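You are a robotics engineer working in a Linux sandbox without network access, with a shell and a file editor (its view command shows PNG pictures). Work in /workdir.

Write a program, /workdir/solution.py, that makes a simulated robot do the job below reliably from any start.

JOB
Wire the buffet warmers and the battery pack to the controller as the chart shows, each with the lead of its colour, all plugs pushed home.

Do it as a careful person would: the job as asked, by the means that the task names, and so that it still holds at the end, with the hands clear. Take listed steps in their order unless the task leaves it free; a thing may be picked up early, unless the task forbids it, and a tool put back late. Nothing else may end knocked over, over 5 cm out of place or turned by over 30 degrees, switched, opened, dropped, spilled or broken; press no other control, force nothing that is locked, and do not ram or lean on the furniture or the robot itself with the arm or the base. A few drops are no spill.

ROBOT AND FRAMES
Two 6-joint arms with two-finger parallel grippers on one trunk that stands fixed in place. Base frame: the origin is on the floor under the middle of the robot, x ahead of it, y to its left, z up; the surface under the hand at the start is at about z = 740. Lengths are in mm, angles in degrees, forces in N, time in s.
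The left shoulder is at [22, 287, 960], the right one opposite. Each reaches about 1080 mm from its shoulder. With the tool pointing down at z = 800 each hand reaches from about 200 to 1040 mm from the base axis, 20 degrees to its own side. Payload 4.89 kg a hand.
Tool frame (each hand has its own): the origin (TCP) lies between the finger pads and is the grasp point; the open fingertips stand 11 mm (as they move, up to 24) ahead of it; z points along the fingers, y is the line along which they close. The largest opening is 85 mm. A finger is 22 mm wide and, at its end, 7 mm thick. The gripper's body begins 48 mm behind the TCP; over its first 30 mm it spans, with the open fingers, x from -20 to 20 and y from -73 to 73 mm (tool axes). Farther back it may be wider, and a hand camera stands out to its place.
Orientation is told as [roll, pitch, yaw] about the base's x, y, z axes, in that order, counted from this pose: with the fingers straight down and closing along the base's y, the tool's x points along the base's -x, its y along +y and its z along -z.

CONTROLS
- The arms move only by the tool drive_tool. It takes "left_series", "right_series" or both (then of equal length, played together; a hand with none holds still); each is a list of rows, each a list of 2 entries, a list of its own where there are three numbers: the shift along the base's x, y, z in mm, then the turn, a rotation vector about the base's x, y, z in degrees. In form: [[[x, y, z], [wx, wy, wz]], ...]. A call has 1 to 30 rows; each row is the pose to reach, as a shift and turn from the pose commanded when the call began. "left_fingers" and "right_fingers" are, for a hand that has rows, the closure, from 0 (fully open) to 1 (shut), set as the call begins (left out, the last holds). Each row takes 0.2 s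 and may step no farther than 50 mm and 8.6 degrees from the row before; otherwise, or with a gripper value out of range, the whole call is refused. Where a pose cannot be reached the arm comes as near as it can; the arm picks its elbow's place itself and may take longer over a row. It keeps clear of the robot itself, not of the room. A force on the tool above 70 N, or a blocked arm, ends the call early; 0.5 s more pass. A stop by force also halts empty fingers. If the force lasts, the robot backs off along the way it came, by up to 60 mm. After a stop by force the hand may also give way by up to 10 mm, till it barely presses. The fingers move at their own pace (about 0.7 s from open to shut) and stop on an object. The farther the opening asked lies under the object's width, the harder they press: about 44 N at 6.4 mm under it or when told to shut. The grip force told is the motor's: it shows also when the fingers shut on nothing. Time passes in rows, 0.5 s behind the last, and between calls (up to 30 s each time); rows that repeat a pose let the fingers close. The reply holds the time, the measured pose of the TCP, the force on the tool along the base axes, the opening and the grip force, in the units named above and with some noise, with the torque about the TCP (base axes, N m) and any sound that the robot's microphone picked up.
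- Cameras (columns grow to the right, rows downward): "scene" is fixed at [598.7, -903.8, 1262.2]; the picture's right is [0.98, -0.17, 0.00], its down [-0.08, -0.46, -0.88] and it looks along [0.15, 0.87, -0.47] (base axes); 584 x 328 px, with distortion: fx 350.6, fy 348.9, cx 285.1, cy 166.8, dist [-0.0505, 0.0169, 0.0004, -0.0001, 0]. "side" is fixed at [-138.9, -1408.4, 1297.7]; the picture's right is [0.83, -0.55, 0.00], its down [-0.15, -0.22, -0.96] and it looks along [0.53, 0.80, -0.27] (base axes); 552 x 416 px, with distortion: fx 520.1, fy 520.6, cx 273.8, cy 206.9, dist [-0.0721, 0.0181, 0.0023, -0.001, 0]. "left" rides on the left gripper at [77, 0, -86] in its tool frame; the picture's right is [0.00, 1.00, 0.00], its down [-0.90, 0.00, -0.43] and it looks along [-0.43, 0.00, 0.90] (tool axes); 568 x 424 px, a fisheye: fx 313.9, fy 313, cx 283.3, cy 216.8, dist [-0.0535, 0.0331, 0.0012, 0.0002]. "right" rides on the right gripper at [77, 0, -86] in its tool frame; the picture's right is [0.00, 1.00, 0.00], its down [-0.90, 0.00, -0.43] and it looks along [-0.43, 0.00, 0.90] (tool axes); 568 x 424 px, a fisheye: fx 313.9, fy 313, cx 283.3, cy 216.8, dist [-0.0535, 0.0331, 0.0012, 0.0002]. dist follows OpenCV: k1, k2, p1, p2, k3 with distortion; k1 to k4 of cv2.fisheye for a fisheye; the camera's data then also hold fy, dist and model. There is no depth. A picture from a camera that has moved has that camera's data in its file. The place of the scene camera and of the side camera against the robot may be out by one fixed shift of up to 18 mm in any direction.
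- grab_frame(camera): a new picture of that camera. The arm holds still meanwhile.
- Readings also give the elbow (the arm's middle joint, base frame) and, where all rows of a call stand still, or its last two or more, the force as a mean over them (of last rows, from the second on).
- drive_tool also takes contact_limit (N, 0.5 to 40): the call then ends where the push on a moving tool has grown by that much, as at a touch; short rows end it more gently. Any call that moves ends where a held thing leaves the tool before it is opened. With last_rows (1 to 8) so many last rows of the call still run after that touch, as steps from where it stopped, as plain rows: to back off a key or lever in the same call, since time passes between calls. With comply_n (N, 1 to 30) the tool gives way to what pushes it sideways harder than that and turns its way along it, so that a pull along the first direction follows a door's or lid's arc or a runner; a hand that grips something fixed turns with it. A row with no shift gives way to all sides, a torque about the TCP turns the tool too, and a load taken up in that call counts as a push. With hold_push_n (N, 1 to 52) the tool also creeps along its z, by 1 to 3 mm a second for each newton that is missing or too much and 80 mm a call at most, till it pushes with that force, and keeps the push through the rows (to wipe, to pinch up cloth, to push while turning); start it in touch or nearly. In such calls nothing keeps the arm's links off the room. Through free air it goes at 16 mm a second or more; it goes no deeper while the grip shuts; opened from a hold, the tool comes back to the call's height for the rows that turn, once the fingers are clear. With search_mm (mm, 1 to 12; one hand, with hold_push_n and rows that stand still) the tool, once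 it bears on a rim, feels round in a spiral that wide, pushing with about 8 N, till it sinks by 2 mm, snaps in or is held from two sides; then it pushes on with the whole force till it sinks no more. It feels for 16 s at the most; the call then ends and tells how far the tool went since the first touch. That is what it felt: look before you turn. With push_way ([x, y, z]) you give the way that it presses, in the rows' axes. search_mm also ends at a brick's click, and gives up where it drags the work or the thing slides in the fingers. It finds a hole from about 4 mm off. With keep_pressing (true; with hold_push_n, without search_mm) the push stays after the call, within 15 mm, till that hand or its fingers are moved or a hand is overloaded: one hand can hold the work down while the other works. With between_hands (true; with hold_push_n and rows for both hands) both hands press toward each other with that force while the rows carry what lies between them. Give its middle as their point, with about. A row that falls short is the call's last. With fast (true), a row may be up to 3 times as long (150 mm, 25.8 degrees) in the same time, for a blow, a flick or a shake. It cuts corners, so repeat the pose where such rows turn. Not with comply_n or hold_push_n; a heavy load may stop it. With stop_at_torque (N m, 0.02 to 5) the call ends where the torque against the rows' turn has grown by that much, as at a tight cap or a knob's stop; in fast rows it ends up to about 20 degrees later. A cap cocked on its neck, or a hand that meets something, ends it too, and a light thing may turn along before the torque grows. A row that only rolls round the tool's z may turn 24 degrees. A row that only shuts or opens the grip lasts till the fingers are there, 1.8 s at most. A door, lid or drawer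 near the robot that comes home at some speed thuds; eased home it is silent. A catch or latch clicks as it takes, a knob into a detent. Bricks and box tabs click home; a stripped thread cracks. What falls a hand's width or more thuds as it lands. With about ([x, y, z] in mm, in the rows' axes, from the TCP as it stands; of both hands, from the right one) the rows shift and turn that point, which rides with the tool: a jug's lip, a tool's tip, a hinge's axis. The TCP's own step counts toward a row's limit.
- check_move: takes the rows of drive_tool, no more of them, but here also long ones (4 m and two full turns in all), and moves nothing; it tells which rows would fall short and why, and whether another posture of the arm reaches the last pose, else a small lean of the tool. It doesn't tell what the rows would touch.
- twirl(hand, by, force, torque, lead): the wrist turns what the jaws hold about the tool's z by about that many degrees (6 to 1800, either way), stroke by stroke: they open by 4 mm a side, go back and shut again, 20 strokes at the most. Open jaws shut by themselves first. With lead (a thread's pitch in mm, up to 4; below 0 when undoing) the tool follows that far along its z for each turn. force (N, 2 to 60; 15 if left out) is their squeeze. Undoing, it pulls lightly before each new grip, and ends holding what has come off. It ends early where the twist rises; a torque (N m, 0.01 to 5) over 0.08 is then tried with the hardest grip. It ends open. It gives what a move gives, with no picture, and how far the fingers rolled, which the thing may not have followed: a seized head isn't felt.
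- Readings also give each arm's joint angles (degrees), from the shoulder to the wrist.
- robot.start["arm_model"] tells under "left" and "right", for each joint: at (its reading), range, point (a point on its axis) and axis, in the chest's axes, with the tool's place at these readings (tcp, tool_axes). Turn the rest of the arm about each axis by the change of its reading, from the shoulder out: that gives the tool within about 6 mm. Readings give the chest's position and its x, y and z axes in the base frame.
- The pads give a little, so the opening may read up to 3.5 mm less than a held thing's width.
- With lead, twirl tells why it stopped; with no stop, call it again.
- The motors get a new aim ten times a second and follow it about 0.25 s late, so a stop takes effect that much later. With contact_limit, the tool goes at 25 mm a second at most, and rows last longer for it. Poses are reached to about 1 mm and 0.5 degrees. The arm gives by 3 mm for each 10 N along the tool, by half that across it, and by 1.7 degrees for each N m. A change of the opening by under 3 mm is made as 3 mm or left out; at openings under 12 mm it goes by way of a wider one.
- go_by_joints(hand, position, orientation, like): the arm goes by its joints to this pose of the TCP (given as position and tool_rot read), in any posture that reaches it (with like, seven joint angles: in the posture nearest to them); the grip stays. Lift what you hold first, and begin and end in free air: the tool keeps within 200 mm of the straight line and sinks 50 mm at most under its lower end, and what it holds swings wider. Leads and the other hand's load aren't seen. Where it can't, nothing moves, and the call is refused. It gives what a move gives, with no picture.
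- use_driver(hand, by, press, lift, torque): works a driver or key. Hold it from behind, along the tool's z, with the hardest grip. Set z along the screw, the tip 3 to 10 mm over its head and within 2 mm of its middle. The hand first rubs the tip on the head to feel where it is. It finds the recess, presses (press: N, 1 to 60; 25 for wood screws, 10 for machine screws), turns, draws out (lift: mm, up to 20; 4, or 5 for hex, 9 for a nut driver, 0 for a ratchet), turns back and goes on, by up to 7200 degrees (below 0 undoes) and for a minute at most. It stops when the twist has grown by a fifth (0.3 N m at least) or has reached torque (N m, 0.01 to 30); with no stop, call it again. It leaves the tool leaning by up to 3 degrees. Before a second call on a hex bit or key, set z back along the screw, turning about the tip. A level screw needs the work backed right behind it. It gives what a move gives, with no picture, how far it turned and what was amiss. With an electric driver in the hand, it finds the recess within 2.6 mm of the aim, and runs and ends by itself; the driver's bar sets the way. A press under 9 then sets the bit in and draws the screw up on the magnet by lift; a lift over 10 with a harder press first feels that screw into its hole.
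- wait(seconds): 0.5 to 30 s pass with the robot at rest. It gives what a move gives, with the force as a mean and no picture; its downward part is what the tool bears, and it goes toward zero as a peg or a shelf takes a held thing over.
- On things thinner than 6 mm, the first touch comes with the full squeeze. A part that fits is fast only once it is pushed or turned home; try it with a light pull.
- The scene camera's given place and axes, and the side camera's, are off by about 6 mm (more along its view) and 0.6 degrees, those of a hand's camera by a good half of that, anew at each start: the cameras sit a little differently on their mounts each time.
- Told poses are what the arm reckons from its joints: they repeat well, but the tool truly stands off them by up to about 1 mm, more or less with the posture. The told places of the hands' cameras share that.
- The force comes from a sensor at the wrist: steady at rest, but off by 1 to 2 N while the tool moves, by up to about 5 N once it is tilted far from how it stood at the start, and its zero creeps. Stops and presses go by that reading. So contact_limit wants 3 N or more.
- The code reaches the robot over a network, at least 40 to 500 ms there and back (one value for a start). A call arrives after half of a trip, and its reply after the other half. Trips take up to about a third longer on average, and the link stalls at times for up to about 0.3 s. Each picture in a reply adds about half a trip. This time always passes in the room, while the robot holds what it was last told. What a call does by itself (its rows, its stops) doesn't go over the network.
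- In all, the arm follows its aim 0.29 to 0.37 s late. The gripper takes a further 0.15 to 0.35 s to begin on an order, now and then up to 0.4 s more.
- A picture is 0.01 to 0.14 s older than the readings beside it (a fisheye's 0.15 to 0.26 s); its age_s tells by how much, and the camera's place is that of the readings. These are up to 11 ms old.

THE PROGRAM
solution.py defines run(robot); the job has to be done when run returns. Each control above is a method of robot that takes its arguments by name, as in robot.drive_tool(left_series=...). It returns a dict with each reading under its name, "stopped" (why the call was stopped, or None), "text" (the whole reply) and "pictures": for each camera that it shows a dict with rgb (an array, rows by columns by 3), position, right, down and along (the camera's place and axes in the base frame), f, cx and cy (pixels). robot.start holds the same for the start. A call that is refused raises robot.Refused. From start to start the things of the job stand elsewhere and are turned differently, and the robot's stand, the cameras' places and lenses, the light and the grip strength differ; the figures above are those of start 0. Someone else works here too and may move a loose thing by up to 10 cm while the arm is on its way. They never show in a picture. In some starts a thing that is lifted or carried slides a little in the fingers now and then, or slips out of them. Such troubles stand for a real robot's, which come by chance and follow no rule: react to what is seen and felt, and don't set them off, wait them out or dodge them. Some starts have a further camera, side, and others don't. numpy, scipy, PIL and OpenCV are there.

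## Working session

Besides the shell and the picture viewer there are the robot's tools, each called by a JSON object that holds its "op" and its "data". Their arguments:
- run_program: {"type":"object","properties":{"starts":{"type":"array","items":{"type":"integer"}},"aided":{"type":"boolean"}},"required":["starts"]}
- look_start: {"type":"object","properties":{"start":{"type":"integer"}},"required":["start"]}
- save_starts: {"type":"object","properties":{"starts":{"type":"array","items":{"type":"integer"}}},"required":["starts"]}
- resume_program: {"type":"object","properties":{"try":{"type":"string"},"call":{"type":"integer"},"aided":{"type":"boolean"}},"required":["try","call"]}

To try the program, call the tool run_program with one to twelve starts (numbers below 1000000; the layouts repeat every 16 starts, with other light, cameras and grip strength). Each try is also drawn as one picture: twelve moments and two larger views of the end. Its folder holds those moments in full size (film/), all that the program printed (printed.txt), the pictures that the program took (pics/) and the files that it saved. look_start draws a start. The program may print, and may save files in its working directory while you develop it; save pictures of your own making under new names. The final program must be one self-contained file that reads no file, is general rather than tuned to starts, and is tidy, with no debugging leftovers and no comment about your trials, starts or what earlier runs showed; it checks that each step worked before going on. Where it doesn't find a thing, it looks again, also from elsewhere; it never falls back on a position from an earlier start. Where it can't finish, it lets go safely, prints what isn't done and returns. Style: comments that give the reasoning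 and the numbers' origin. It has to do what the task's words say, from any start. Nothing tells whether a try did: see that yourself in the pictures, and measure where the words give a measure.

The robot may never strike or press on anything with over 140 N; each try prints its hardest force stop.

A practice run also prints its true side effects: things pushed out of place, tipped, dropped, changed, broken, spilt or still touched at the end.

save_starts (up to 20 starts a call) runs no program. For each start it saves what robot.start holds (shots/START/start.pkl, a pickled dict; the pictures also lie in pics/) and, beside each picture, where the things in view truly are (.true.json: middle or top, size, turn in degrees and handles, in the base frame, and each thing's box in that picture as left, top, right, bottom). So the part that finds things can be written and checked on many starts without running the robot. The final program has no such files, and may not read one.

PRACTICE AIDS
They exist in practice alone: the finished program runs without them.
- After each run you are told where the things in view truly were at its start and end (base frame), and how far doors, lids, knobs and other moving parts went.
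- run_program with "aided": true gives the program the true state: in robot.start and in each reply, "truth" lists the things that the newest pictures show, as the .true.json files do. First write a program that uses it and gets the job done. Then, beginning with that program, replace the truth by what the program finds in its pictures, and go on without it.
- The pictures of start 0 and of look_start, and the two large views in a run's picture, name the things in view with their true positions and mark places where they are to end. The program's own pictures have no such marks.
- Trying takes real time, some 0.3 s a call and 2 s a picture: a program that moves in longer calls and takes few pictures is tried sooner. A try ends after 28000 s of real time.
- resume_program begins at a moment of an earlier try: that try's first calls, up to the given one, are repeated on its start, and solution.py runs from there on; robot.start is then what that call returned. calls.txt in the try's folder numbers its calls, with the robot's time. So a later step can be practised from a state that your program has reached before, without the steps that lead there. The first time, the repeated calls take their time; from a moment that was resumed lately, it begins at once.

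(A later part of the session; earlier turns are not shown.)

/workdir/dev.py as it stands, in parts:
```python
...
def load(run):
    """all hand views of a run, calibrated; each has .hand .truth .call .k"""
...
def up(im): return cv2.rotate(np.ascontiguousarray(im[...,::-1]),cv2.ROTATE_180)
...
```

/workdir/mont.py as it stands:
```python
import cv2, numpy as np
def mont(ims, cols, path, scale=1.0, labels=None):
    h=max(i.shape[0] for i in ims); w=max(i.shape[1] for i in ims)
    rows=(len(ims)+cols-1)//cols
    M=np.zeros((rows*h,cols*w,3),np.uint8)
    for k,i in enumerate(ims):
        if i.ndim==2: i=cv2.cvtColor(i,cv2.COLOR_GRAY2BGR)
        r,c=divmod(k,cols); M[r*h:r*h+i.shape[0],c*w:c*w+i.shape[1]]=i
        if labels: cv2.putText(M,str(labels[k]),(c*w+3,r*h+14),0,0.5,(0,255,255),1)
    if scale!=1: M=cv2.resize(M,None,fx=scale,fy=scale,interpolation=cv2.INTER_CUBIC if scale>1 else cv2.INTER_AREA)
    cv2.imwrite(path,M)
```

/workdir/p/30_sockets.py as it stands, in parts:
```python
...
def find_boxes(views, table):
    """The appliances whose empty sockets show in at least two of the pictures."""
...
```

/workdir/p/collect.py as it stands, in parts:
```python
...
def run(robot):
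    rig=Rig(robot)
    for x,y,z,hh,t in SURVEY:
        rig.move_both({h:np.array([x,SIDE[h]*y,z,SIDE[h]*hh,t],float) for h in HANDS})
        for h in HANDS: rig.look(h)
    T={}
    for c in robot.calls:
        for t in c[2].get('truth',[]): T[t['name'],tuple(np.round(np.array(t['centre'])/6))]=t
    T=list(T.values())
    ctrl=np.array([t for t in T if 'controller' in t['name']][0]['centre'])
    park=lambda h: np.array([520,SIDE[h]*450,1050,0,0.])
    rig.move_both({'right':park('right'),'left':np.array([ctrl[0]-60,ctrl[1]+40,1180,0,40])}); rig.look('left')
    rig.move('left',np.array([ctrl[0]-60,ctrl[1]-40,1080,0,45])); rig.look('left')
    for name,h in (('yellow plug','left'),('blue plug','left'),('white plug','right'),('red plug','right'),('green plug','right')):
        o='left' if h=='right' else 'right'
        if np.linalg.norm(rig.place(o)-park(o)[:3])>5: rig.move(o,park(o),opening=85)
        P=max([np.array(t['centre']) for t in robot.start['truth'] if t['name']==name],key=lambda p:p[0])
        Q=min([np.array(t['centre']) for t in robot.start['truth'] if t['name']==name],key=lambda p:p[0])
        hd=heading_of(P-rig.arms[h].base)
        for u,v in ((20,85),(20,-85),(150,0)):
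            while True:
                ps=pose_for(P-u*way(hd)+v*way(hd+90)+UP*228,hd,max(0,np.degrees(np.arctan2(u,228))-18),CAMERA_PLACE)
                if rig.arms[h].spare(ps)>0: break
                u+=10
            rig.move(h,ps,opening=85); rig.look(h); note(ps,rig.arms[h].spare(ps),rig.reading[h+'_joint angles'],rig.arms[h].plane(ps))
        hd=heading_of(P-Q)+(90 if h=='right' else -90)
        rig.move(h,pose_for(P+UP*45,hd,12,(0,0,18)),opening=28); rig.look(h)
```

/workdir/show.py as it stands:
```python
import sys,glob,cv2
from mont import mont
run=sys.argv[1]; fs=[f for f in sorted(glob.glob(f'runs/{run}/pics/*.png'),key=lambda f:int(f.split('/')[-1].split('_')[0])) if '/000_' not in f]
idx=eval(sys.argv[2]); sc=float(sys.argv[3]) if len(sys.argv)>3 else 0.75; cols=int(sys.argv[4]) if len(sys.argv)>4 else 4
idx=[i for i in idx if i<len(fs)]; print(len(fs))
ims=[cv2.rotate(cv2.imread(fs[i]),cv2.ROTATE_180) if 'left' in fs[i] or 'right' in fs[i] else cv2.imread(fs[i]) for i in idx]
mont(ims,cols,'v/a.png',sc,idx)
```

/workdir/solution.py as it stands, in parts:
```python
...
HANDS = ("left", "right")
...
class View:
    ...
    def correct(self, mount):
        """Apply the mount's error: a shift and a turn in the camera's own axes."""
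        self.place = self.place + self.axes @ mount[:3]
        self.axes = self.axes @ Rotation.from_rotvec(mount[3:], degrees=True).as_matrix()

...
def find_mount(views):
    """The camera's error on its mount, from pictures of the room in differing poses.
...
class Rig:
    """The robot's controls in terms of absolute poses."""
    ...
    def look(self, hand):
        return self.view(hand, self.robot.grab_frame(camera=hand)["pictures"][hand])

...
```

View /workdir/v/a.png

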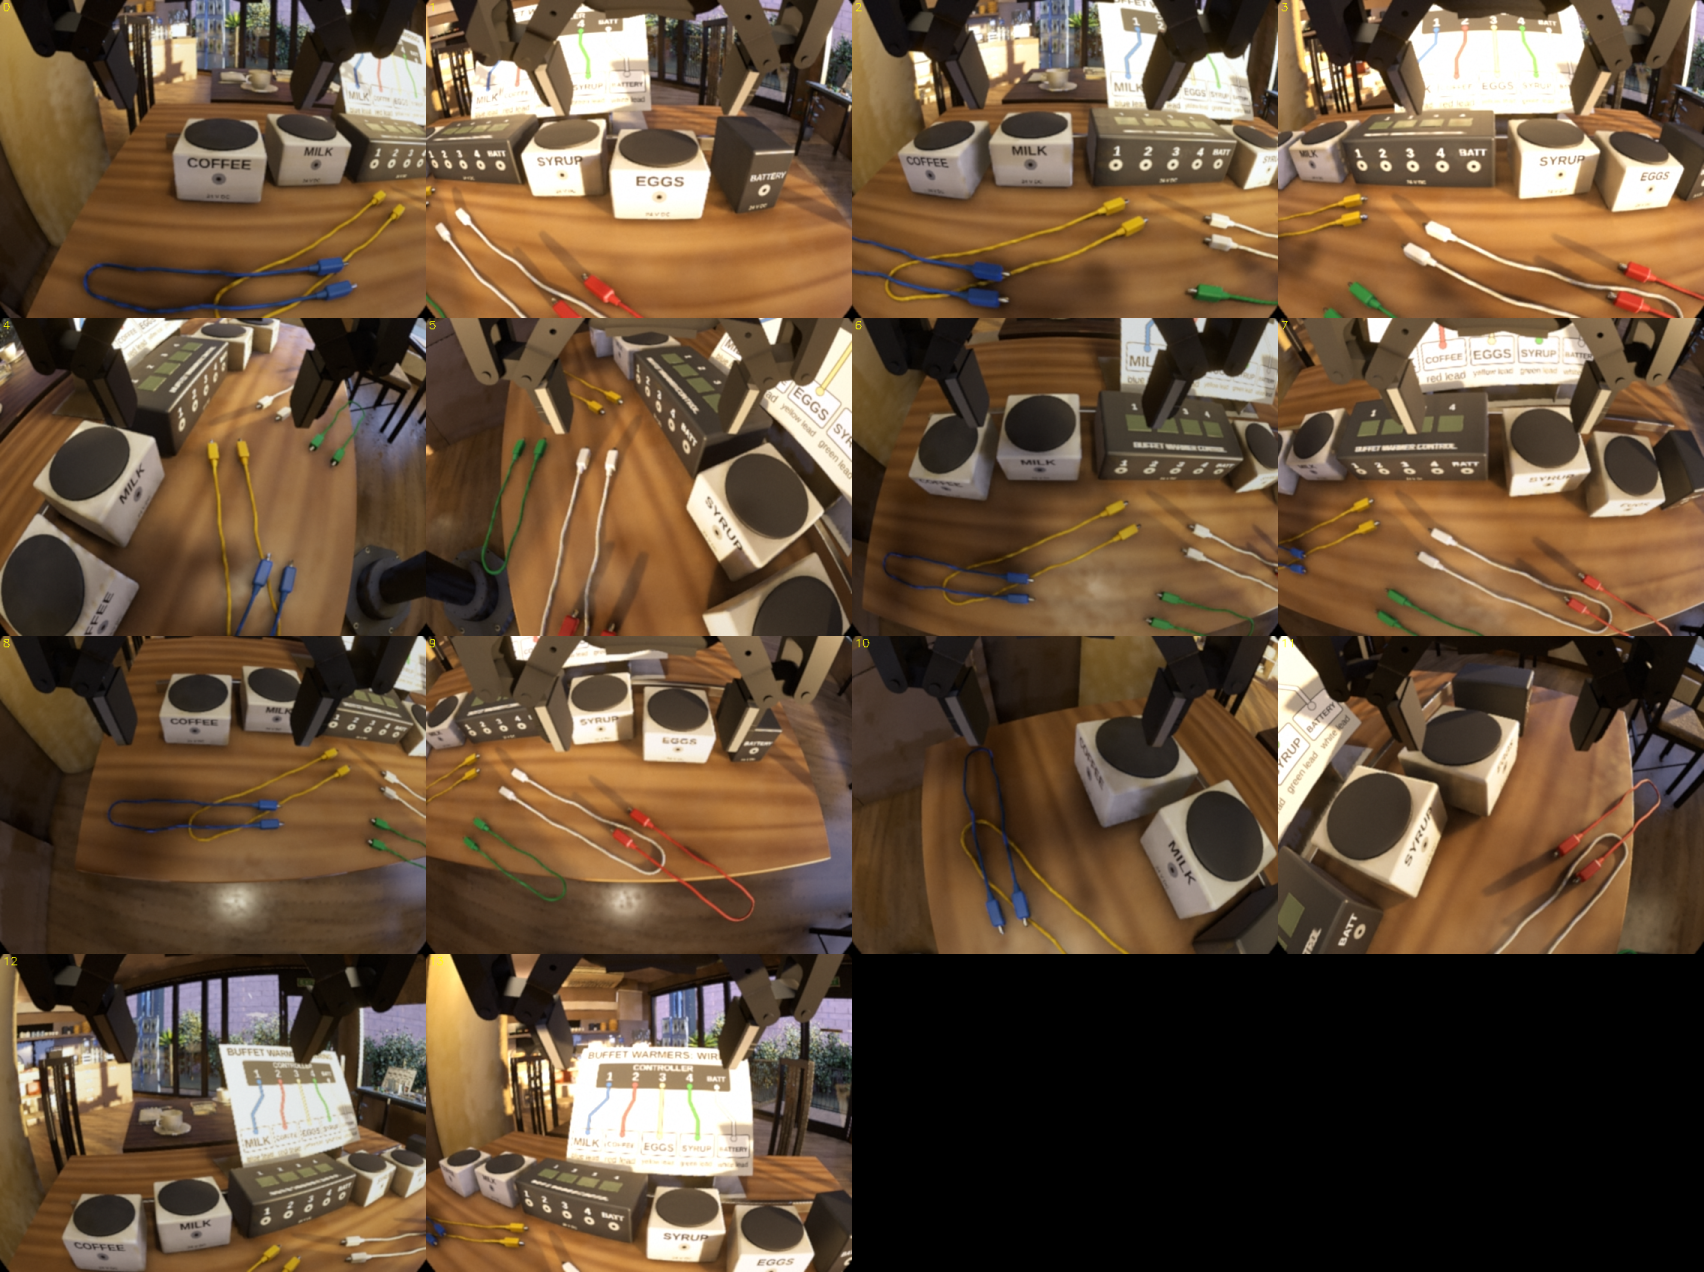

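View /workdir/start0/pics/000_scene.png

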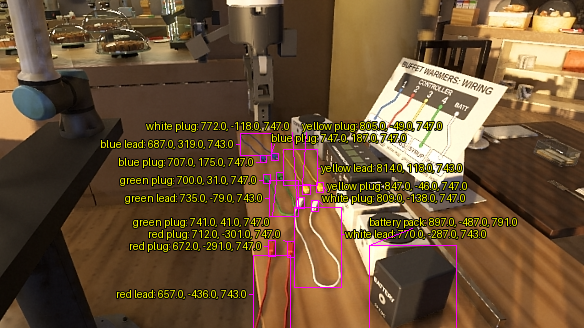

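```bash
cd /workdir && cat p/[0-9]*.py p/collect.py p/dev_footer.py > solution.py && python -c "import solution"
```

```text
(no output)
```

{"op": "run_program", "data": {"starts": [13], "aided": true}}

```text
start 13: the program crashed; ended at 37 s after 21 calls; force stops 0; side effects: none; picture: runs/009_start13/film.png
truly, at the start (base frame, mm): red lead middle [575.0, -396.0, 734.0]; red plug middle [645.0, -270.0, 748.0], turned -127.0 degrees; red plug middle [678.0, -296.0, 747.0], turned -52.0 degrees; blue lead middle [682.0, 360.0, 744.0]; blue plug middle [666.0, 216.0, 747.0], turned -105.0 degrees; blue plug middle [696.0, 217.0, 751.0], turned 24.0 degrees; yellow lead middle [713.0, 217.0, 743.0]; yellow plug middle [765.0, 59.0, 747.0], turned 84.0 degrees; yellow plug middle [803.0, 76.0, 747.0], turned 126.0 degrees; green lead middle [591.0, -102.0, 742.0]; green plug middle [619.0, 12.0, 747.0], turned -112.0 degrees; green plug middle [657.0, -5.0, 747.0], turned -22.0 degrees; white lead middle [666.0, -211.0, 743.0]; white plug middle [720.0, -52.0, 747.0], turned 84.0 degrees; white plug middle [758.0, -71.0, 747.0], turned 72.0 degrees; coffee warmer middle [877.0, 329.0, 781.0], turned -94.0 degrees
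truly, at the end (base frame, mm): red lead middle [575.0, -396.0, 734.0]; red plug middle [645.0, -270.0, 748.0], turned -127.0 degrees; red plug middle [678.0, -296.0, 747.0], turned -52.0 degrees; blue lead middle [682.0, 360.0, 744.0]; blue plug middle [666.0, 216.0, 747.0], turned -105.0 degrees; blue plug middle [696.0, 217.0, 751.0], turned 24.0 degrees; yellow lead middle [713.0, 217.0, 743.0]; yellow plug middle [765.0, 59.0, 747.0], turned 84.0 degrees; yellow plug middle [803.0, 76.0, 747.0], turned 126.0 degrees; green lead middle [591.0, -102.0, 742.0]; green plug middle [619.0, 12.0, 747.0], turned -112.0 degrees; green plug middle [657.0, -5.0, 747.0], turned -22.0 degrees; white lead middle [666.0, -211.0, 743.0]; white plug middle [720.0, -52.0, 747.0], turned 84.0 degrees; white plug middle [758.0, -71.0, 747.0], turned 72.0 degrees; syrup warmer middle [887.0, -224.0, 781.0], turned -86.0 degrees
Traceback (most recent call last):
  File "solution.py", line 532, in run
    try: _run(spy)
         ~~~~^^^^^
  File "solution.py", line 484, in run
    ctrl=np.array([t for t in T if 'controller' in t['name']][0]['centre'])
                  ~~~~~~~~~~~~~~~~~~~~~~~~~~~~~~~~~~~~~~~~~~~^^^
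IndexError: list index out of range
```

```bash
cd /workdir && python - <<'E'
s=open('p/collect.py').read()
s=s.replace("""        for h in HANDS: rig.look(h)
""","""        for h in HANDS: VV[h].append(rig.look(h))
    for h in HANDS:
        rig.mounts[h]=find_mount(VV[h])[0]
        for v in VV[h]: v.correct(rig.mounts[h])
    B=find_boxes(VV['left']+VV['right'],740)
""").replace("    rig=Rig(robot)\n","    rig=Rig(robot); VV={h:[] for h in HANDS}\n")
s=s.replace("""    ctrl=np.array([t for t in T if 'controller' in t['name']][0]['centre'])
""","""    ctrl=[b for b in B if b.kind=='controller'][0].front+(60,0,0)
""")
s=s.replace("""np.array([ctrl[0]-60,ctrl[1]+40,1180,0,40])""","""np.array([ctrl[0]-110,ctrl[1]+40,1130,0,45])""").replace("np.array([ctrl[0]-60,ctrl[1]-40,1080,0,45])","np.array([ctrl[0]-110,ctrl[1]-40,1060,0,58])")
open('p/collect.py','w').write(s)
E
cat p/[0-9]*.py p/collect.py p/dev_footer.py > solution.py && python -c "import solution"
```

```text
(no output)
```

{"op": "run_program", "data": {"starts": [13], "aided": true}}

```text
start 13: the program ran to its end; ended at 136 s after 66 calls; force stops 0; side effects: none; picture: runs/010_start13/film.png
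truly, at the start (base frame, mm): red lead middle [575.0, -396.0, 734.0]; red plug middle [645.0, -270.0, 748.0], turned -127.0 degrees; red plug middle [678.0, -296.0, 747.0], turned -52.0 degrees; blue lead middle [682.0, 360.0, 744.0]; blue plug middle [666.0, 216.0, 747.0], turned -105.0 degrees; blue plug middle [696.0, 217.0, 751.0], turned 24.0 degrees; yellow lead middle [713.0, 217.0, 743.0]; yellow plug middle [765.0, 59.0, 747.0], turned 84.0 degrees; yellow plug middle [803.0, 76.0, 747.0], turned 126.0 degrees; green lead middle [591.0, -102.0, 742.0]; green plug middle [619.0, 12.0, 747.0], turned -112.0 degrees; green plug middle [657.0, -5.0, 747.0], turned -22.0 degrees; white lead middle [666.0, -211.0, 743.0]; white plug middle [720.0, -52.0, 747.0], turned 84.0 degrees; white plug middle [758.0, -71.0, 747.0], turned 72.0 degrees; coffee warmer middle [877.0, 329.0, 781.0], turned -94.0 degrees
truly, at the end (base frame, mm): red lead middle [575.0, -396.0, 734.0]; red plug middle [645.0, -270.0, 748.0], turned -127.0 degrees; red plug middle [678.0, -296.0, 747.0], turned -52.0 degrees; blue lead middle [682.0, 360.0, 744.0]; blue plug middle [666.0, 216.0, 747.0], turned -105.0 degrees; blue plug middle [696.0, 217.0, 751.0], turned 24.0 degrees; yellow lead middle [713.0, 217.0, 743.0]; yellow plug middle [765.0, 59.0, 747.0], turned 84.0 degrees; yellow plug middle [803.0, 76.0, 747.0], turned 126.0 degrees; green lead middle [591.0, -102.0, 742.0]; green plug middle [619.0, 12.0, 747.0], turned -112.0 degrees; green plug middle [657.0, -5.0, 747.0], turned -22.0 degrees; white lead middle [666.0, -211.0, 743.0]; white plug middle [720.0, -52.0, 747.0], turned 84.0 degrees; white plug middle [758.0, -71.0, 747.0], turned 72.0 degrees; warmer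 controller middle [910.0, -20.0, 784.0], turned -90.0 degrees
```

```bash
cd /workdir && python show.py 010_start13 "range(14,36)" 0.62 5 && grep -v '  \. ' runs/010_start13/log.txt
```

```text
36
[c27 p17] [890.4, 129.2, 889.0, -24.8, 0.0] 16.9 [10.6, 62.8, 0.0, 30.5, 93.5, 90.1, -14.3] -10.5
[c29 p18] [819.0, -25.1, 889.0, -24.8, 0.0] 16.9 [21.6, 63.0, 0.0, 30.2, 93.2, 89.9, -3.3] -21.6
[c31 p19] [754.9, 98.3, 912.4, -24.8, 15.3] 191.8 [13.8, 35.6, 0.0, 82.7, 133.1, 87.0, -10.8] -13.8
[c35 p21] [776.1, 280.6, 893.0, -17.7, 0.0] 163.8 [0.3, 37.6, 0.0, 76.9, 114.8, 89.7, -17.6] -0.4
[c37 p22] [724.5, 118.7, 893.0, -17.7, 0.0] 163.8 [13.8, 37.7, 0.0, 76.5, 114.1, 90.0, -3.6] -13.8
[c39 p23] [645.5, 233.1, 916.4, -17.7, 15.3] 338.1 [3.7, 17.5, 0.0, 110.4, 142.8, 86.4, -13.7] -3.6
[c44 p25] [771.0, 30.5, 889.0, 26.6, 0.0] 54.2 [23.2, 54.5, 0.0, 46.6, 101.2, 90.0, -3.1] 23.2
[c46 p26] [847.0, -121.5, 889.0, 26.6, 0.0] 54.2 [11.6, 54.4, 0.0, 46.7, 101.3, 90.0, -15.3] 11.6
[c48 p27] [710.6, -94.7, 912.4, 26.6, 15.3] 229.2 [14.9, 31.0, 0.0, 90.4, 136.2, 87.1, -11.5] 14.9
[c52 p29] [717.1, -201.4, 889.0, 11.4, 0.0] 200.8 [7.3, 33.2, 0.0, 84.9, 118.3, 90.1, -4.1] 7.3
[c54 p30] [750.6, -368.1, 889.0, 11.4, 0.0] 200.8 [-6.9, 33.2, 0.0, 84.9, 118.4, 90.0, -18.2] -6.8
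[c56 p31] [626.0, -306.4, 912.4, 11.4, 15.3] 375.2 [-3.9, 13.6, 0.0, 116.6, 144.9, 85.9, -14.7] -3.8
[c60 p33] [655.3, 97.3, 889.0, 34.8, 0.0] 106.5 [31.2, 45.9, 0.0, 62.7, 108.8, 89.9, -4.0] 31.2
[c62 p34] [752.3, -42.2, 889.0, 34.8, 0.0] 106.5 [18.9, 46.1, 0.0, 62.2, 108.0, 90.2, -15.9] 18.8
[c64 p35] [613.5, -35.3, 912.4, 34.8, 15.3] 281.3 [22.0, 24.8, 0.0, 100.5, 140.3, 86.5, -12.2] 22.1
[c66 p36] real 143.4 cpu 8.3
```

View /workdir/v/a.png

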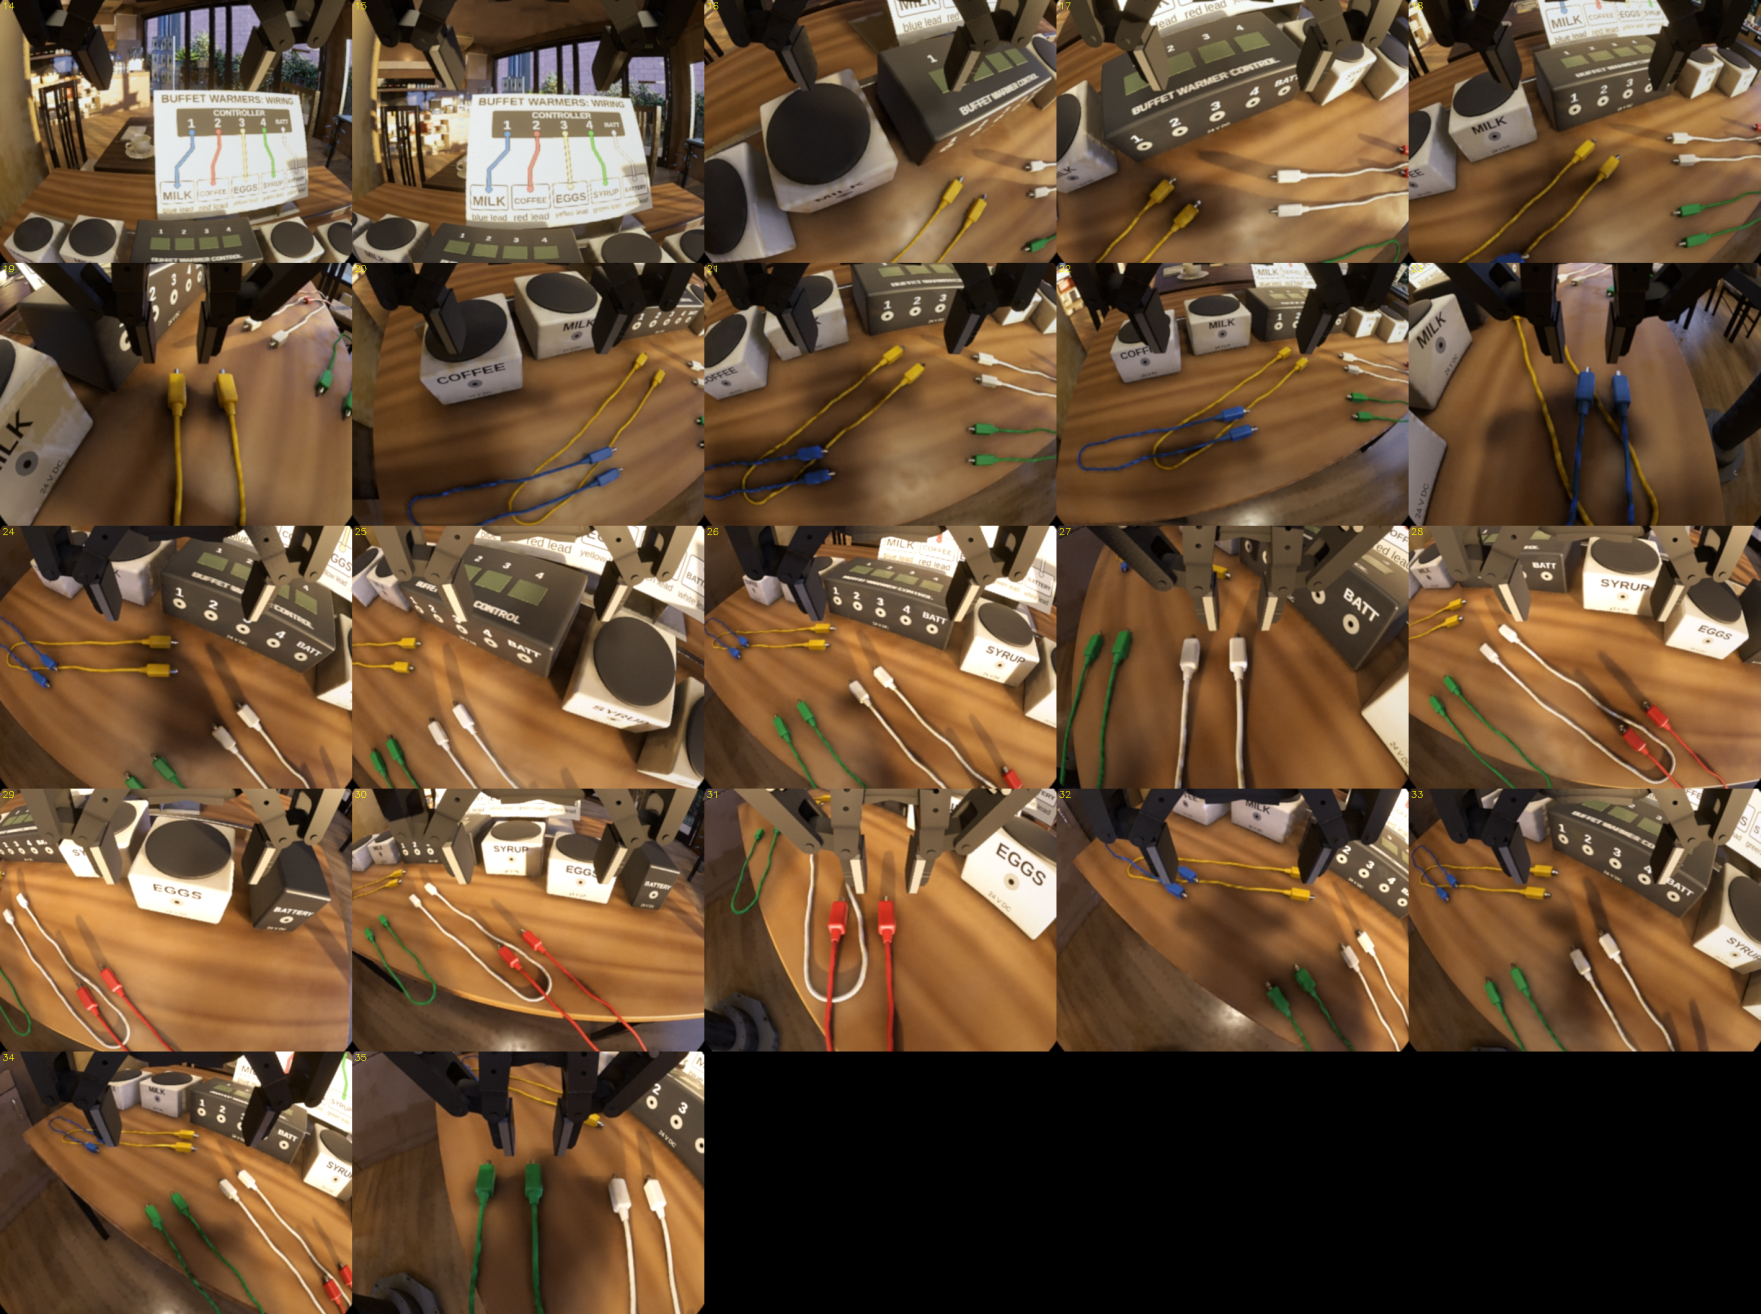

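{"op": "run_program", "data": {"starts": [2,5,14,19,22,24,27,31], "aided": true}}

```text
start 2: the program ran to its end; ended at 98 s after 66 calls; force stops 0; side effects: none; picture: runs/011_start2/film.png
truly, at the start (base frame, mm): red lead middle [748.0, -345.0, 743.0]; red plug middle [702.0, -215.0, 747.0], turned 155.0 degrees; red plug middle [740.0, -198.0, 747.0], turned 112.0 degrees; blue lead middle [623.0, 350.0, 735.0]; blue plug middle [669.0, 214.0, 747.0], turned -119.0 degrees; blue plug middle [707.0, 233.0, 747.0], turned -145.0 degrees; yellow lead middle [769.0, 190.0, 742.0]; yellow plug middle [770.0, 20.0, 747.0], turned 160.0 degrees; yellow plug middle [807.0, 39.0, 747.0], turned 123.0 degrees; green lead middle [731.0, 20.0, 747.0]; green plug middle [773.0, 127.0, 747.0], turned -124.0 degrees; green plug middle [811.0, 108.0, 747.0], turned -119.0 degrees; white lead middle [818.0, -290.0, 743.0]; white plug middle [807.0, -133.0, 747.0], turned 118.0 degrees; white plug middle [848.0, -122.0, 747.0], turned 84.0 degrees; milk warmer middle [960.0, 288.0, 781.0], turned -90.0 degrees
truly, at the end (base frame, mm): red lead middle [748.0, -345.0, 743.0]; red plug middle [702.0, -215.0, 747.0], turned 155.0 degrees; red plug middle [740.0, -198.0, 747.0], turned 112.0 degrees; blue lead middle [623.0, 350.0, 735.0]; blue plug middle [669.0, 214.0, 747.0], turned -119.0 degrees; blue plug middle [707.0, 233.0, 747.0], turned -145.0 degrees; yellow lead middle [769.0, 190.0, 742.0]; yellow plug middle [770.0, 20.0, 747.0], turned 160.0 degrees; yellow plug middle [807.0, 39.0, 747.0], turned 123.0 degrees; green lead middle [731.0, 20.0, 747.0]; green plug middle [773.0, 127.0, 747.0], turned -124.0 degrees;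 green plug middle [811.0, 108.0, 747.0], turned -119.0 degrees; white lead middle [818.0, -290.0, 743.0]; white plug middle [807.0, -133.0, 747.0], turned 118.0 degrees; white plug middle [848.0, -122.0, 747.0], turned 84.0 degrees; warmer controller middle [960.0, 80.0, 784.0], turned -90.0 degrees

start 5: the program ran to its end; ended at 110 s after 66 calls; force stops 0; side effects: none; picture: runs/011_start5/film.png
truly, at the start (base frame, mm): red lead middle [737.0, -380.0, 743.0]; red plug middle [657.0, -260.0, 747.0], turned 95.0 degrees; red plug middle [695.0, -242.0, 747.0], turned 136.0 degrees; blue lead middle [621.0, 316.0, 743.0]; blue plug middle [645.0, 172.0, 747.0], turned -135.0 degrees; blue plug middle [684.0, 185.0, 747.0], turned -72.0 degrees; yellow lead middle [717.0, 116.0, 743.0]; yellow plug middle [744.0, -49.0, 747.0], turned -59.0 degrees; yellow plug middle [785.0, -37.0, 747.0], turned -74.0 degrees; green lead middle [656.0, -189.0, 743.0]; green plug middle [651.0, -91.0, 747.0], turned 127.0 degrees; green plug middle [691.0, -104.0, 747.0], turned -39.0 degrees; white lead middle [828.0, -245.0, 787.0]; white plug middle [775.0, -118.0, 747.0], turned 6.0 degrees; white plug middle [815.0, -106.0, 747.0], turned 138.0 degrees; coffee warmer middle [867.0, 325.0, 781.0], turned -92.0 degrees
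truly, at the end (base frame, mm): red lead middle [737.0, -380.0, 743.0]; red plug middle [657.0, -260.0, 747.0], turned 95.0 degrees; red plug middle [695.0, -242.0, 747.0], turned 136.0 degrees; blue lead middle [621.0, 316.0, 743.0]; blue plug middle [645.0, 172.0, 747.0], turned -135.0 degrees; blue plug middle [684.0, 185.0, 747.0], turned -72.0 degrees; yellow lead middle [717.0, 116.0, 743.0]; yellow plug middle [744.0, -49.0, 747.0], turned -59.0 degrees; yellow plug middle [785.0, -37.0, 747.0], turned -74.0 degrees; green lead middle [656.0, -189.0, 743.0]; green plug middle [651.0, -91.0, 747.0], turned 127.0 degrees; green plug middle [691.0, -104.0, 747.0], turned -39.0 degrees; white lead middle [828.0, -245.0, 787.0]; white plug middle [775.0, -118.0, 747.0], turned 6.0 degrees; white plug middle [815.0, -106.0, 747.0], turned 138.0 degrees; syrup warmer middle [866.0, -231.0, 781.0], turned -97.0 degrees

start 14: the program ran to its end; ended at 103 s after 66 calls; force stops 0; side effects: none; picture: runs/011_start14/film.png
truly, at the start (base frame, mm): red lead middle [675.0, -292.0, 744.0]; red plug middle [705.0, -144.0, 747.0], turned 48.0 degrees; red plug middle [718.0, -165.0, 747.0], turned -83.0 degrees; blue lead middle [762.0, 418.0, 743.0]; blue plug middle [754.0, 273.0, 747.0], turned 80.0 degrees; blue plug middle [795.0, 277.0, 747.0], turned 91.0 degrees; yellow lead middle [754.0, 186.0, 743.0]; yellow plug middle [756.0, 18.0, 747.0], turned 97.0 degrees; yellow plug middle [797.0, 24.0, 747.0], turned 126.0 degrees; green lead middle [735.0, 15.0, 745.0]; green plug middle [730.0, 111.0, 747.0], turned 86.0 degrees; green plug middle [769.0, 128.0, 747.0], turned -141.0 degrees; white lead middle [750.0, -239.0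, 743.0]; white plug middle [804.0, -86.0, 747.0], turned -171.0 degrees; white plug middle [844.0, -97.0, 747.0], turned 65.0 degrees
truly, at the end (base frame, mm): red lead middle [675.0, -292.0, 744.0]; red plug middle [705.0, -144.0, 747.0], turned 48.0 degrees; red plug middle [718.0, -165.0, 747.0], turned -83.0 degrees; blue lead middle [762.0, 418.0, 743.0]; blue plug middle [754.0, 273.0, 747.0], turned 80.0 degrees; blue plug middle [795.0, 277.0, 747.0], turned 91.0 degrees; yellow lead middle [754.0, 186.0, 743.0]; yellow plug middle [756.0, 18.0, 747.0], turned 97.0 degrees; yellow plug middle [797.0, 24.0, 747.0], turned 126.0 degrees; green lead middle [735.0, 15.0, 745.0]; green plug middle [730.0, 111.0, 747.0], turned 86.0 degrees; green plug middle [769.0, 128.0, 747.0], turned -141.0 degrees; white lead middle [750.0, -239.0, 743.0]; white plug middle [804.0, -86.0, 747.0], turned -171.0 degrees; white plug middle [844.0, -97.0, 747.0], turned 65.0 degrees; warmer controller middle [960.0, 80.0, 784.0], turned -90.0 degrees

start 19: the program ran to its end; ended at 118 s after 66 calls; force stops 0; side effects: none; picture: runs/011_start19/film.png
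truly, at the start (base frame, mm): red lead middle [721.0, -372.0, 743.0]; red plug middle [658.0, -242.0, 747.0], turned 101.0 degrees; red plug middle [698.0, -229.0, 747.0], turned 132.0 degrees; blue lead middle [655.0, 337.0, 743.0]; blue plug middle [628.0, 194.0, 747.0], turned 1.0 degrees; blue plug middle [670.0, 192.0, 747.0], turned 78.0 degrees; yellow lead middle [730.0, 311.0, 743.0]; yellow plug middle [732.0, 143.0, 747.0], turned 99.0 degrees; yellow plug middle [773.0, 150.0, 747.0], turned 166.0 degrees; green lead middle [619.0, -139.0, 743.0]; green plug middle [623.0, -21.0, 747.0], turned 161.0 degrees; green plug middle [664.0, -30.0, 747.0], turned 75.0 degrees; white lead middle [651.0, -134.0, 745.0]; white plug middle [707.0, 21.0, 747.0], turned -179.0 degrees; white plug middle [745.0, 4.0, 747.0], turned 62.0 degrees
truly, at the end (base frame, mm): red lead middle [721.0, -372.0, 743.0]; red plug middle [658.0, -242.0, 747.0], turned 101.0 degrees; red plug middle [698.0, -229.0, 747.0], turned 132.0 degrees; blue lead middle [655.0, 337.0, 743.0]; blue plug middle [628.0, 194.0, 747.0], turned 1.0 degrees; blue plug middle [670.0, 192.0, 747.0], turned 78.0 degrees; yellow lead middle [730.0, 311.0, 743.0]; yellow plug middle [732.0, 143.0, 747.0], turned 99.0 degrees; yellow plug middle [773.0, 150.0, 747.0], turned 166.0 degrees; green lead middle [619.0, -139.0, 743.0]; green plug middle [623.0, -21.0, 747.0], turned 161.0 degrees; green plug middle [664.0, -30.0, 747.0], turned 75.0 degrees; white lead middle [651.0, -134.0, 745.0]; white plug middle [707.0, 21.0, 747.0], turned -179.0 degrees; white plug middle [745.0, 4.0, 747.0], turned 62.0 degrees; warmer controller middle [882.0, 32.0, 784.0], turned -90.0 degrees

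start 22: the program ran to its end; ended at 107 s after 66 calls; force stops 0; side effects: none; picture: runs/011_start22/film.png
truly, at the start (base frame, mm): red lead middle [733.0, -449.0, 743.0]; red plug middle [682.0, -314.0, 747.0], turned 36.0 degrees; red plug middle [726.0, -304.0, 747.0], turned 72.0 degrees; blue lead middle [765.0, 205.0, 743.0]; blue plug middle [702.0, 74.0, 747.0], turned 68.0 degrees; blue plug middle [740.0, 63.0, 747.0], turned -104.0 degrees; yellow lead middle [744.0, 59.0, 743.0]; yellow plug middle [758.0, -107.0, 747.0], turned -171.0 degrees; yellow plug middle [799.0, -99.0, 747.0], turned 129.0 degrees; green lead middle [700.0, -224.0, 743.0]; green plug middle [664.0, -122.0, 747.0], turned 54.0 degrees; green plug middle [706.0, -122.0, 747.0], turned -26.0 degrees; white lead middle [760.0, -418.0, 744.0]; white plug middle [809.0, -259.0, 747.0], turned -36.0 degrees; white plug middle [848.0, -274.0, 747.0], turned 56.0 degrees; egg warmer middle [939.0, -426.0, 781.0], turned -86.0 degrees
truly, at the end (base frame, mm): red lead middle [733.0, -449.0, 743.0]; red plug middle [682.0, -314.0, 747.0], turned 36.0 degrees; red plug middle [726.0, -304.0, 747.0], turned 72.0 degrees; blue lead middle [765.0, 205.0, 743.0]; blue plug middle [702.0, 74.0, 747.0], turned 68.0 degrees; blue plug middle [740.0, 63.0, 747.0], turned -104.0 degrees; yellow lead middle [744.0, 59.0, 743.0]; yellow plug middle [758.0, -107.0, 747.0], turned -171.0 degrees; yellow plug middle [799.0, -99.0, 747.0], turned 129.0 degrees; green lead middle [700.0, -224.0, 743.0]; green plug middle [664.0, -122.0, 747.0], turned 54.0 degrees; green plug middle [706.0, -122.0, 747.0], turned -26.0 degrees; white lead middle [760.0, -418.0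, 744.0]; white plug middle [809.0, -259.0, 747.0], turned -36.0 degrees; white plug middle [848.0, -274.0, 747.0], turned 56.0 degrees; warmer controller middle [960.0, -70.0, 784.0], turned -90.0 degrees

start 24: the program ran to its end; ended at 108 s after 66 calls; force stops 0; side effects: none; picture: runs/011_start24/film.png
truly, at the start (base frame, mm): red lead middle [724.0, -395.0, 743.0]; red plug middle [705.0, -251.0, 747.0], turned 95.0 degrees; red plug middle [747.0, -251.0, 747.0], turned 114.0 degrees; blue lead middle [662.0, 299.0, 743.0]; blue plug middle [644.0, 154.0, 747.0], turned 78.0 degrees; blue plug middle [686.0, 155.0, 747.0], turned 82.0 degrees; yellow lead middle [791.0, 162.0, 743.0]; yellow plug middle [748.0, 16.0, 747.0], turned 2.0 degrees; yellow plug middle [784.0, -7.0, 747.0], turned 79.0 degrees; green lead middle [667.0, -83.0, 743.0]; green plug middle [622.0, 24.0, 747.0], turned 122.0 degrees; green plug middle [662.0, 36.0, 747.0], turned 110.0 degrees; white lead middle [682.0, -259.0, 744.0]; white plug middle [716.0, -97.0, 747.0], turned -108.0 degrees; white plug middle [756.0, -110.0, 747.0], turned 74.0 degrees; egg warmer middle [883.0, -338.0, 781.0], turned -88.0 degrees
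truly, at the end (base frame, mm): red lead middle [724.0, -395.0, 743.0]; red plug middle [705.0, -251.0, 747.0], turned 95.0 degrees; red plug middle [747.0, -251.0, 747.0], turned 114.0 degrees; blue lead middle [662.0, 299.0, 743.0]; blue plug middle [644.0, 154.0, 747.0], turned 78.0 degrees; blue plug middle [686.0, 155.0, 747.0], turned 82.0 degrees; yellow lead middle [791.0, 162.0, 743.0]; yellow plug middle [748.0, 16.0, 747.0], turned 2.0 degrees; yellow plug middle [784.0, -7.0, 747.0], turned 79.0 degrees; green lead middle [667.0, -83.0, 743.0]; green plug middle [622.0, 24.0, 747.0], turned 122.0 degrees; green plug middle [662.0, 36.0, 747.0], turned 110.0 degrees; white lead middle [682.0, -259.0, 744.0]; white plug middle [716.0, -97.0, 747.0], turned -108.0 degrees; white plug middle [756.0, -110.0, 747.0], turned 74.0 degrees; warmer controller middle [889.0, 26.0, 784.0], turned -93.0 degrees

start 27: the program ran to its end; ended at 108 s after 66 calls; force stops 0; side effects: none; picture: runs/011_start27/film.png
truly, at the start (base frame, mm): red lead middle [639.0, -483.0, 741.0]; red plug middle [667.0, -341.0, 747.0], turned -32.0 degrees; red plug middle [707.0, -355.0, 747.0], turned -17.0 degrees; blue lead middle [745.0, 291.0, 743.0]; blue plug middle [696.0, 156.0, 747.0], turned -83.0 degrees; blue plug middle [738.0, 145.0, 747.0], turned -100.0 degrees; yellow lead middle [758.0, 36.0, 743.0]; yellow plug middle [760.0, -131.0, 747.0], turned 83.0 degrees; yellow plug middle [801.0, -125.0, 747.0], turned 118.0 degrees; green lead middle [747.0, -42.0, 746.0]; green plug middle [752.0, 73.0, 747.0], turned -82.0 degrees; green plug middle [794.0, 69.0, 747.0], turned -90.0 degrees; white lead middle [801.0, -420.0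, 743.0]; white plug middle [778.0, -259.0, 747.0], turned 105.0 degrees; white plug middle [819.0, -251.0, 747.0], turned 98.0 degrees; milk warmer middle [960.0, 138.0, 781.0], turned -90.0 degrees
truly, at the end (base frame, mm): red lead middle [639.0, -483.0, 741.0]; red plug middle [667.0, -341.0, 747.0], turned -32.0 degrees; red plug middle [707.0, -355.0, 747.0], turned -17.0 degrees; blue lead middle [745.0, 291.0, 743.0]; blue plug middle [696.0, 156.0, 747.0], turned -83.0 degrees; blue plug middle [738.0, 145.0, 747.0], turned -100.0 degrees; yellow lead middle [758.0, 36.0, 743.0]; yellow plug middle [760.0, -131.0, 747.0], turned 83.0 degrees; yellow plug middle [801.0, -125.0, 747.0], turned 118.0 degrees; green lead middle [747.0, -42.0, 746.0]; green plug middle [752.0, 73.0, 747.0], turned -82.0 degrees; green plug middle [794.0, 69.0, 747.0], turned -90.0 degrees; white lead middle [801.0, -420.0, 743.0]; white plug middle [778.0, -259.0, 747.0], turned 105.0 degrees; white plug middle [819.0, -251.0, 747.0], turned 98.0 degrees; milk warmer middle [960.0, 138.0, 781.0], turned -90.0 degrees

start 31: the program ran to its end; ended at 110 s after 66 calls; force stops 0; side effects: none; picture: runs/011_start31/film.png
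truly, at the start (base frame, mm): red lead middle [677.0, -366.0, 743.0]; red plug middle [689.0, -221.0, 747.0], turned 69.0 degrees; red plug middle [730.0, -230.0, 747.0], turned 102.0 degrees; blue lead middle [719.0, 297.0, 743.0]; blue plug middle [667.0, 162.0, 747.0], turned 64.0 degrees; blue plug middle [708.0, 152.0, 747.0], turned 68.0 degrees; yellow lead middle [801.0, 235.0, 743.0]; yellow plug middle [767.0, 77.0, 747.0], turned 60.0 degrees; yellow plug middle [807.0, 66.0, 747.0], turned 89.0 degrees; green lead middle [736.0, -129.0, 743.0]; green plug middle [795.0, -41.0, 747.0], turned 122.0 degrees; green plug middle [833.0, -58.0, 747.0], turned 10.0 degrees; white lead middle [808.0, -298.0, 743.0]; white plug middle [767.0, -135.0, 747.0], turned 137.0 degrees; white plug middle [809.0, -130.0, 747.0], turned 109.0 degrees; milk warmer middle [926.0, 246.0, 781.0], turned -84.0 degrees
truly, at the end (base frame, mm): red lead middle [677.0, -366.0, 743.0]; red plug middle [689.0, -221.0, 747.0], turned 69.0 degrees; red plug middle [730.0, -230.0, 747.0], turned 102.0 degrees; blue lead middle [719.0, 297.0, 743.0]; blue plug middle [667.0, 162.0, 747.0], turned 64.0 degrees; blue plug middle [708.0, 152.0, 747.0], turned 68.0 degrees; yellow lead middle [801.0, 235.0, 743.0]; yellow plug middle [767.0, 77.0, 747.0], turned 60.0 degrees; yellow plug middle [807.0, 66.0, 747.0], turned 89.0 degrees; green lead middle [736.0, -129.0, 743.0]; green plug middle [795.0, -41.0, 747.0], turned 122.0 degrees; green plug middle [833.0, -58.0, 747.0], turned 10.0 degrees; white lead middle [808.0, -298.0, 743.0]; white plug middle [767.0, -135.0, 747.0], turned 137.0 degrees; white plug middle [809.0, -130.0, 747.0], turned 109.0 degrees; syrup warmer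 middle [927.0, -183.0, 781.0], turned -89.0 degrees
```

```bash
cd /workdir && cat > t7.py <<'E'
from dev import *
ims=[];lab=[]
for s,ks in ((14,(28,31,35)),(2,(19,35,27)),(5,(26,27,19)),(19,(35,)),(22,(27,)),(27,(35,)),(31,(35,27,19))):
    V,c,r=load(f'011_start{s}')
    for k in ks: ims.append(up(V[k].rgb)[40:,70:500]); lab.append(f'{s}:{k}')
mont(ims,5,'v/a.png',0.8,lab)
E
python t7.py
```

```text
011_start22 {'left': (array([-1.1, -3.7,  0.2,  0.1,  0.1,  0.6]), np.float64(0.41124123771480486)), 'right': (array([ 1.6,  2.1, -0. ,  0.1, -0.1,  0.2]), np.float64(0.30283654926949627))}
011_start27 {'left': (array([ 4.7, -0.4, -4.3, -0.2, -0.1, -0.1]), np.float64(0.373361437759018)), 'right': (array([-1. ,  1.1,  2.1,  0.2, -0.3, -0.1]), np.float64(0.306569505883891))}
011_start31 {'left': (array([ 3.5, -3. ,  0.6, -0. ,  0.1, -0.2]), np.float64(0.34614364127907155)), 'right': (array([-4.4, -0.5,  5.4,  0.1, -0.2, -0.3]), np.float64(0.31696046355282825))}
```

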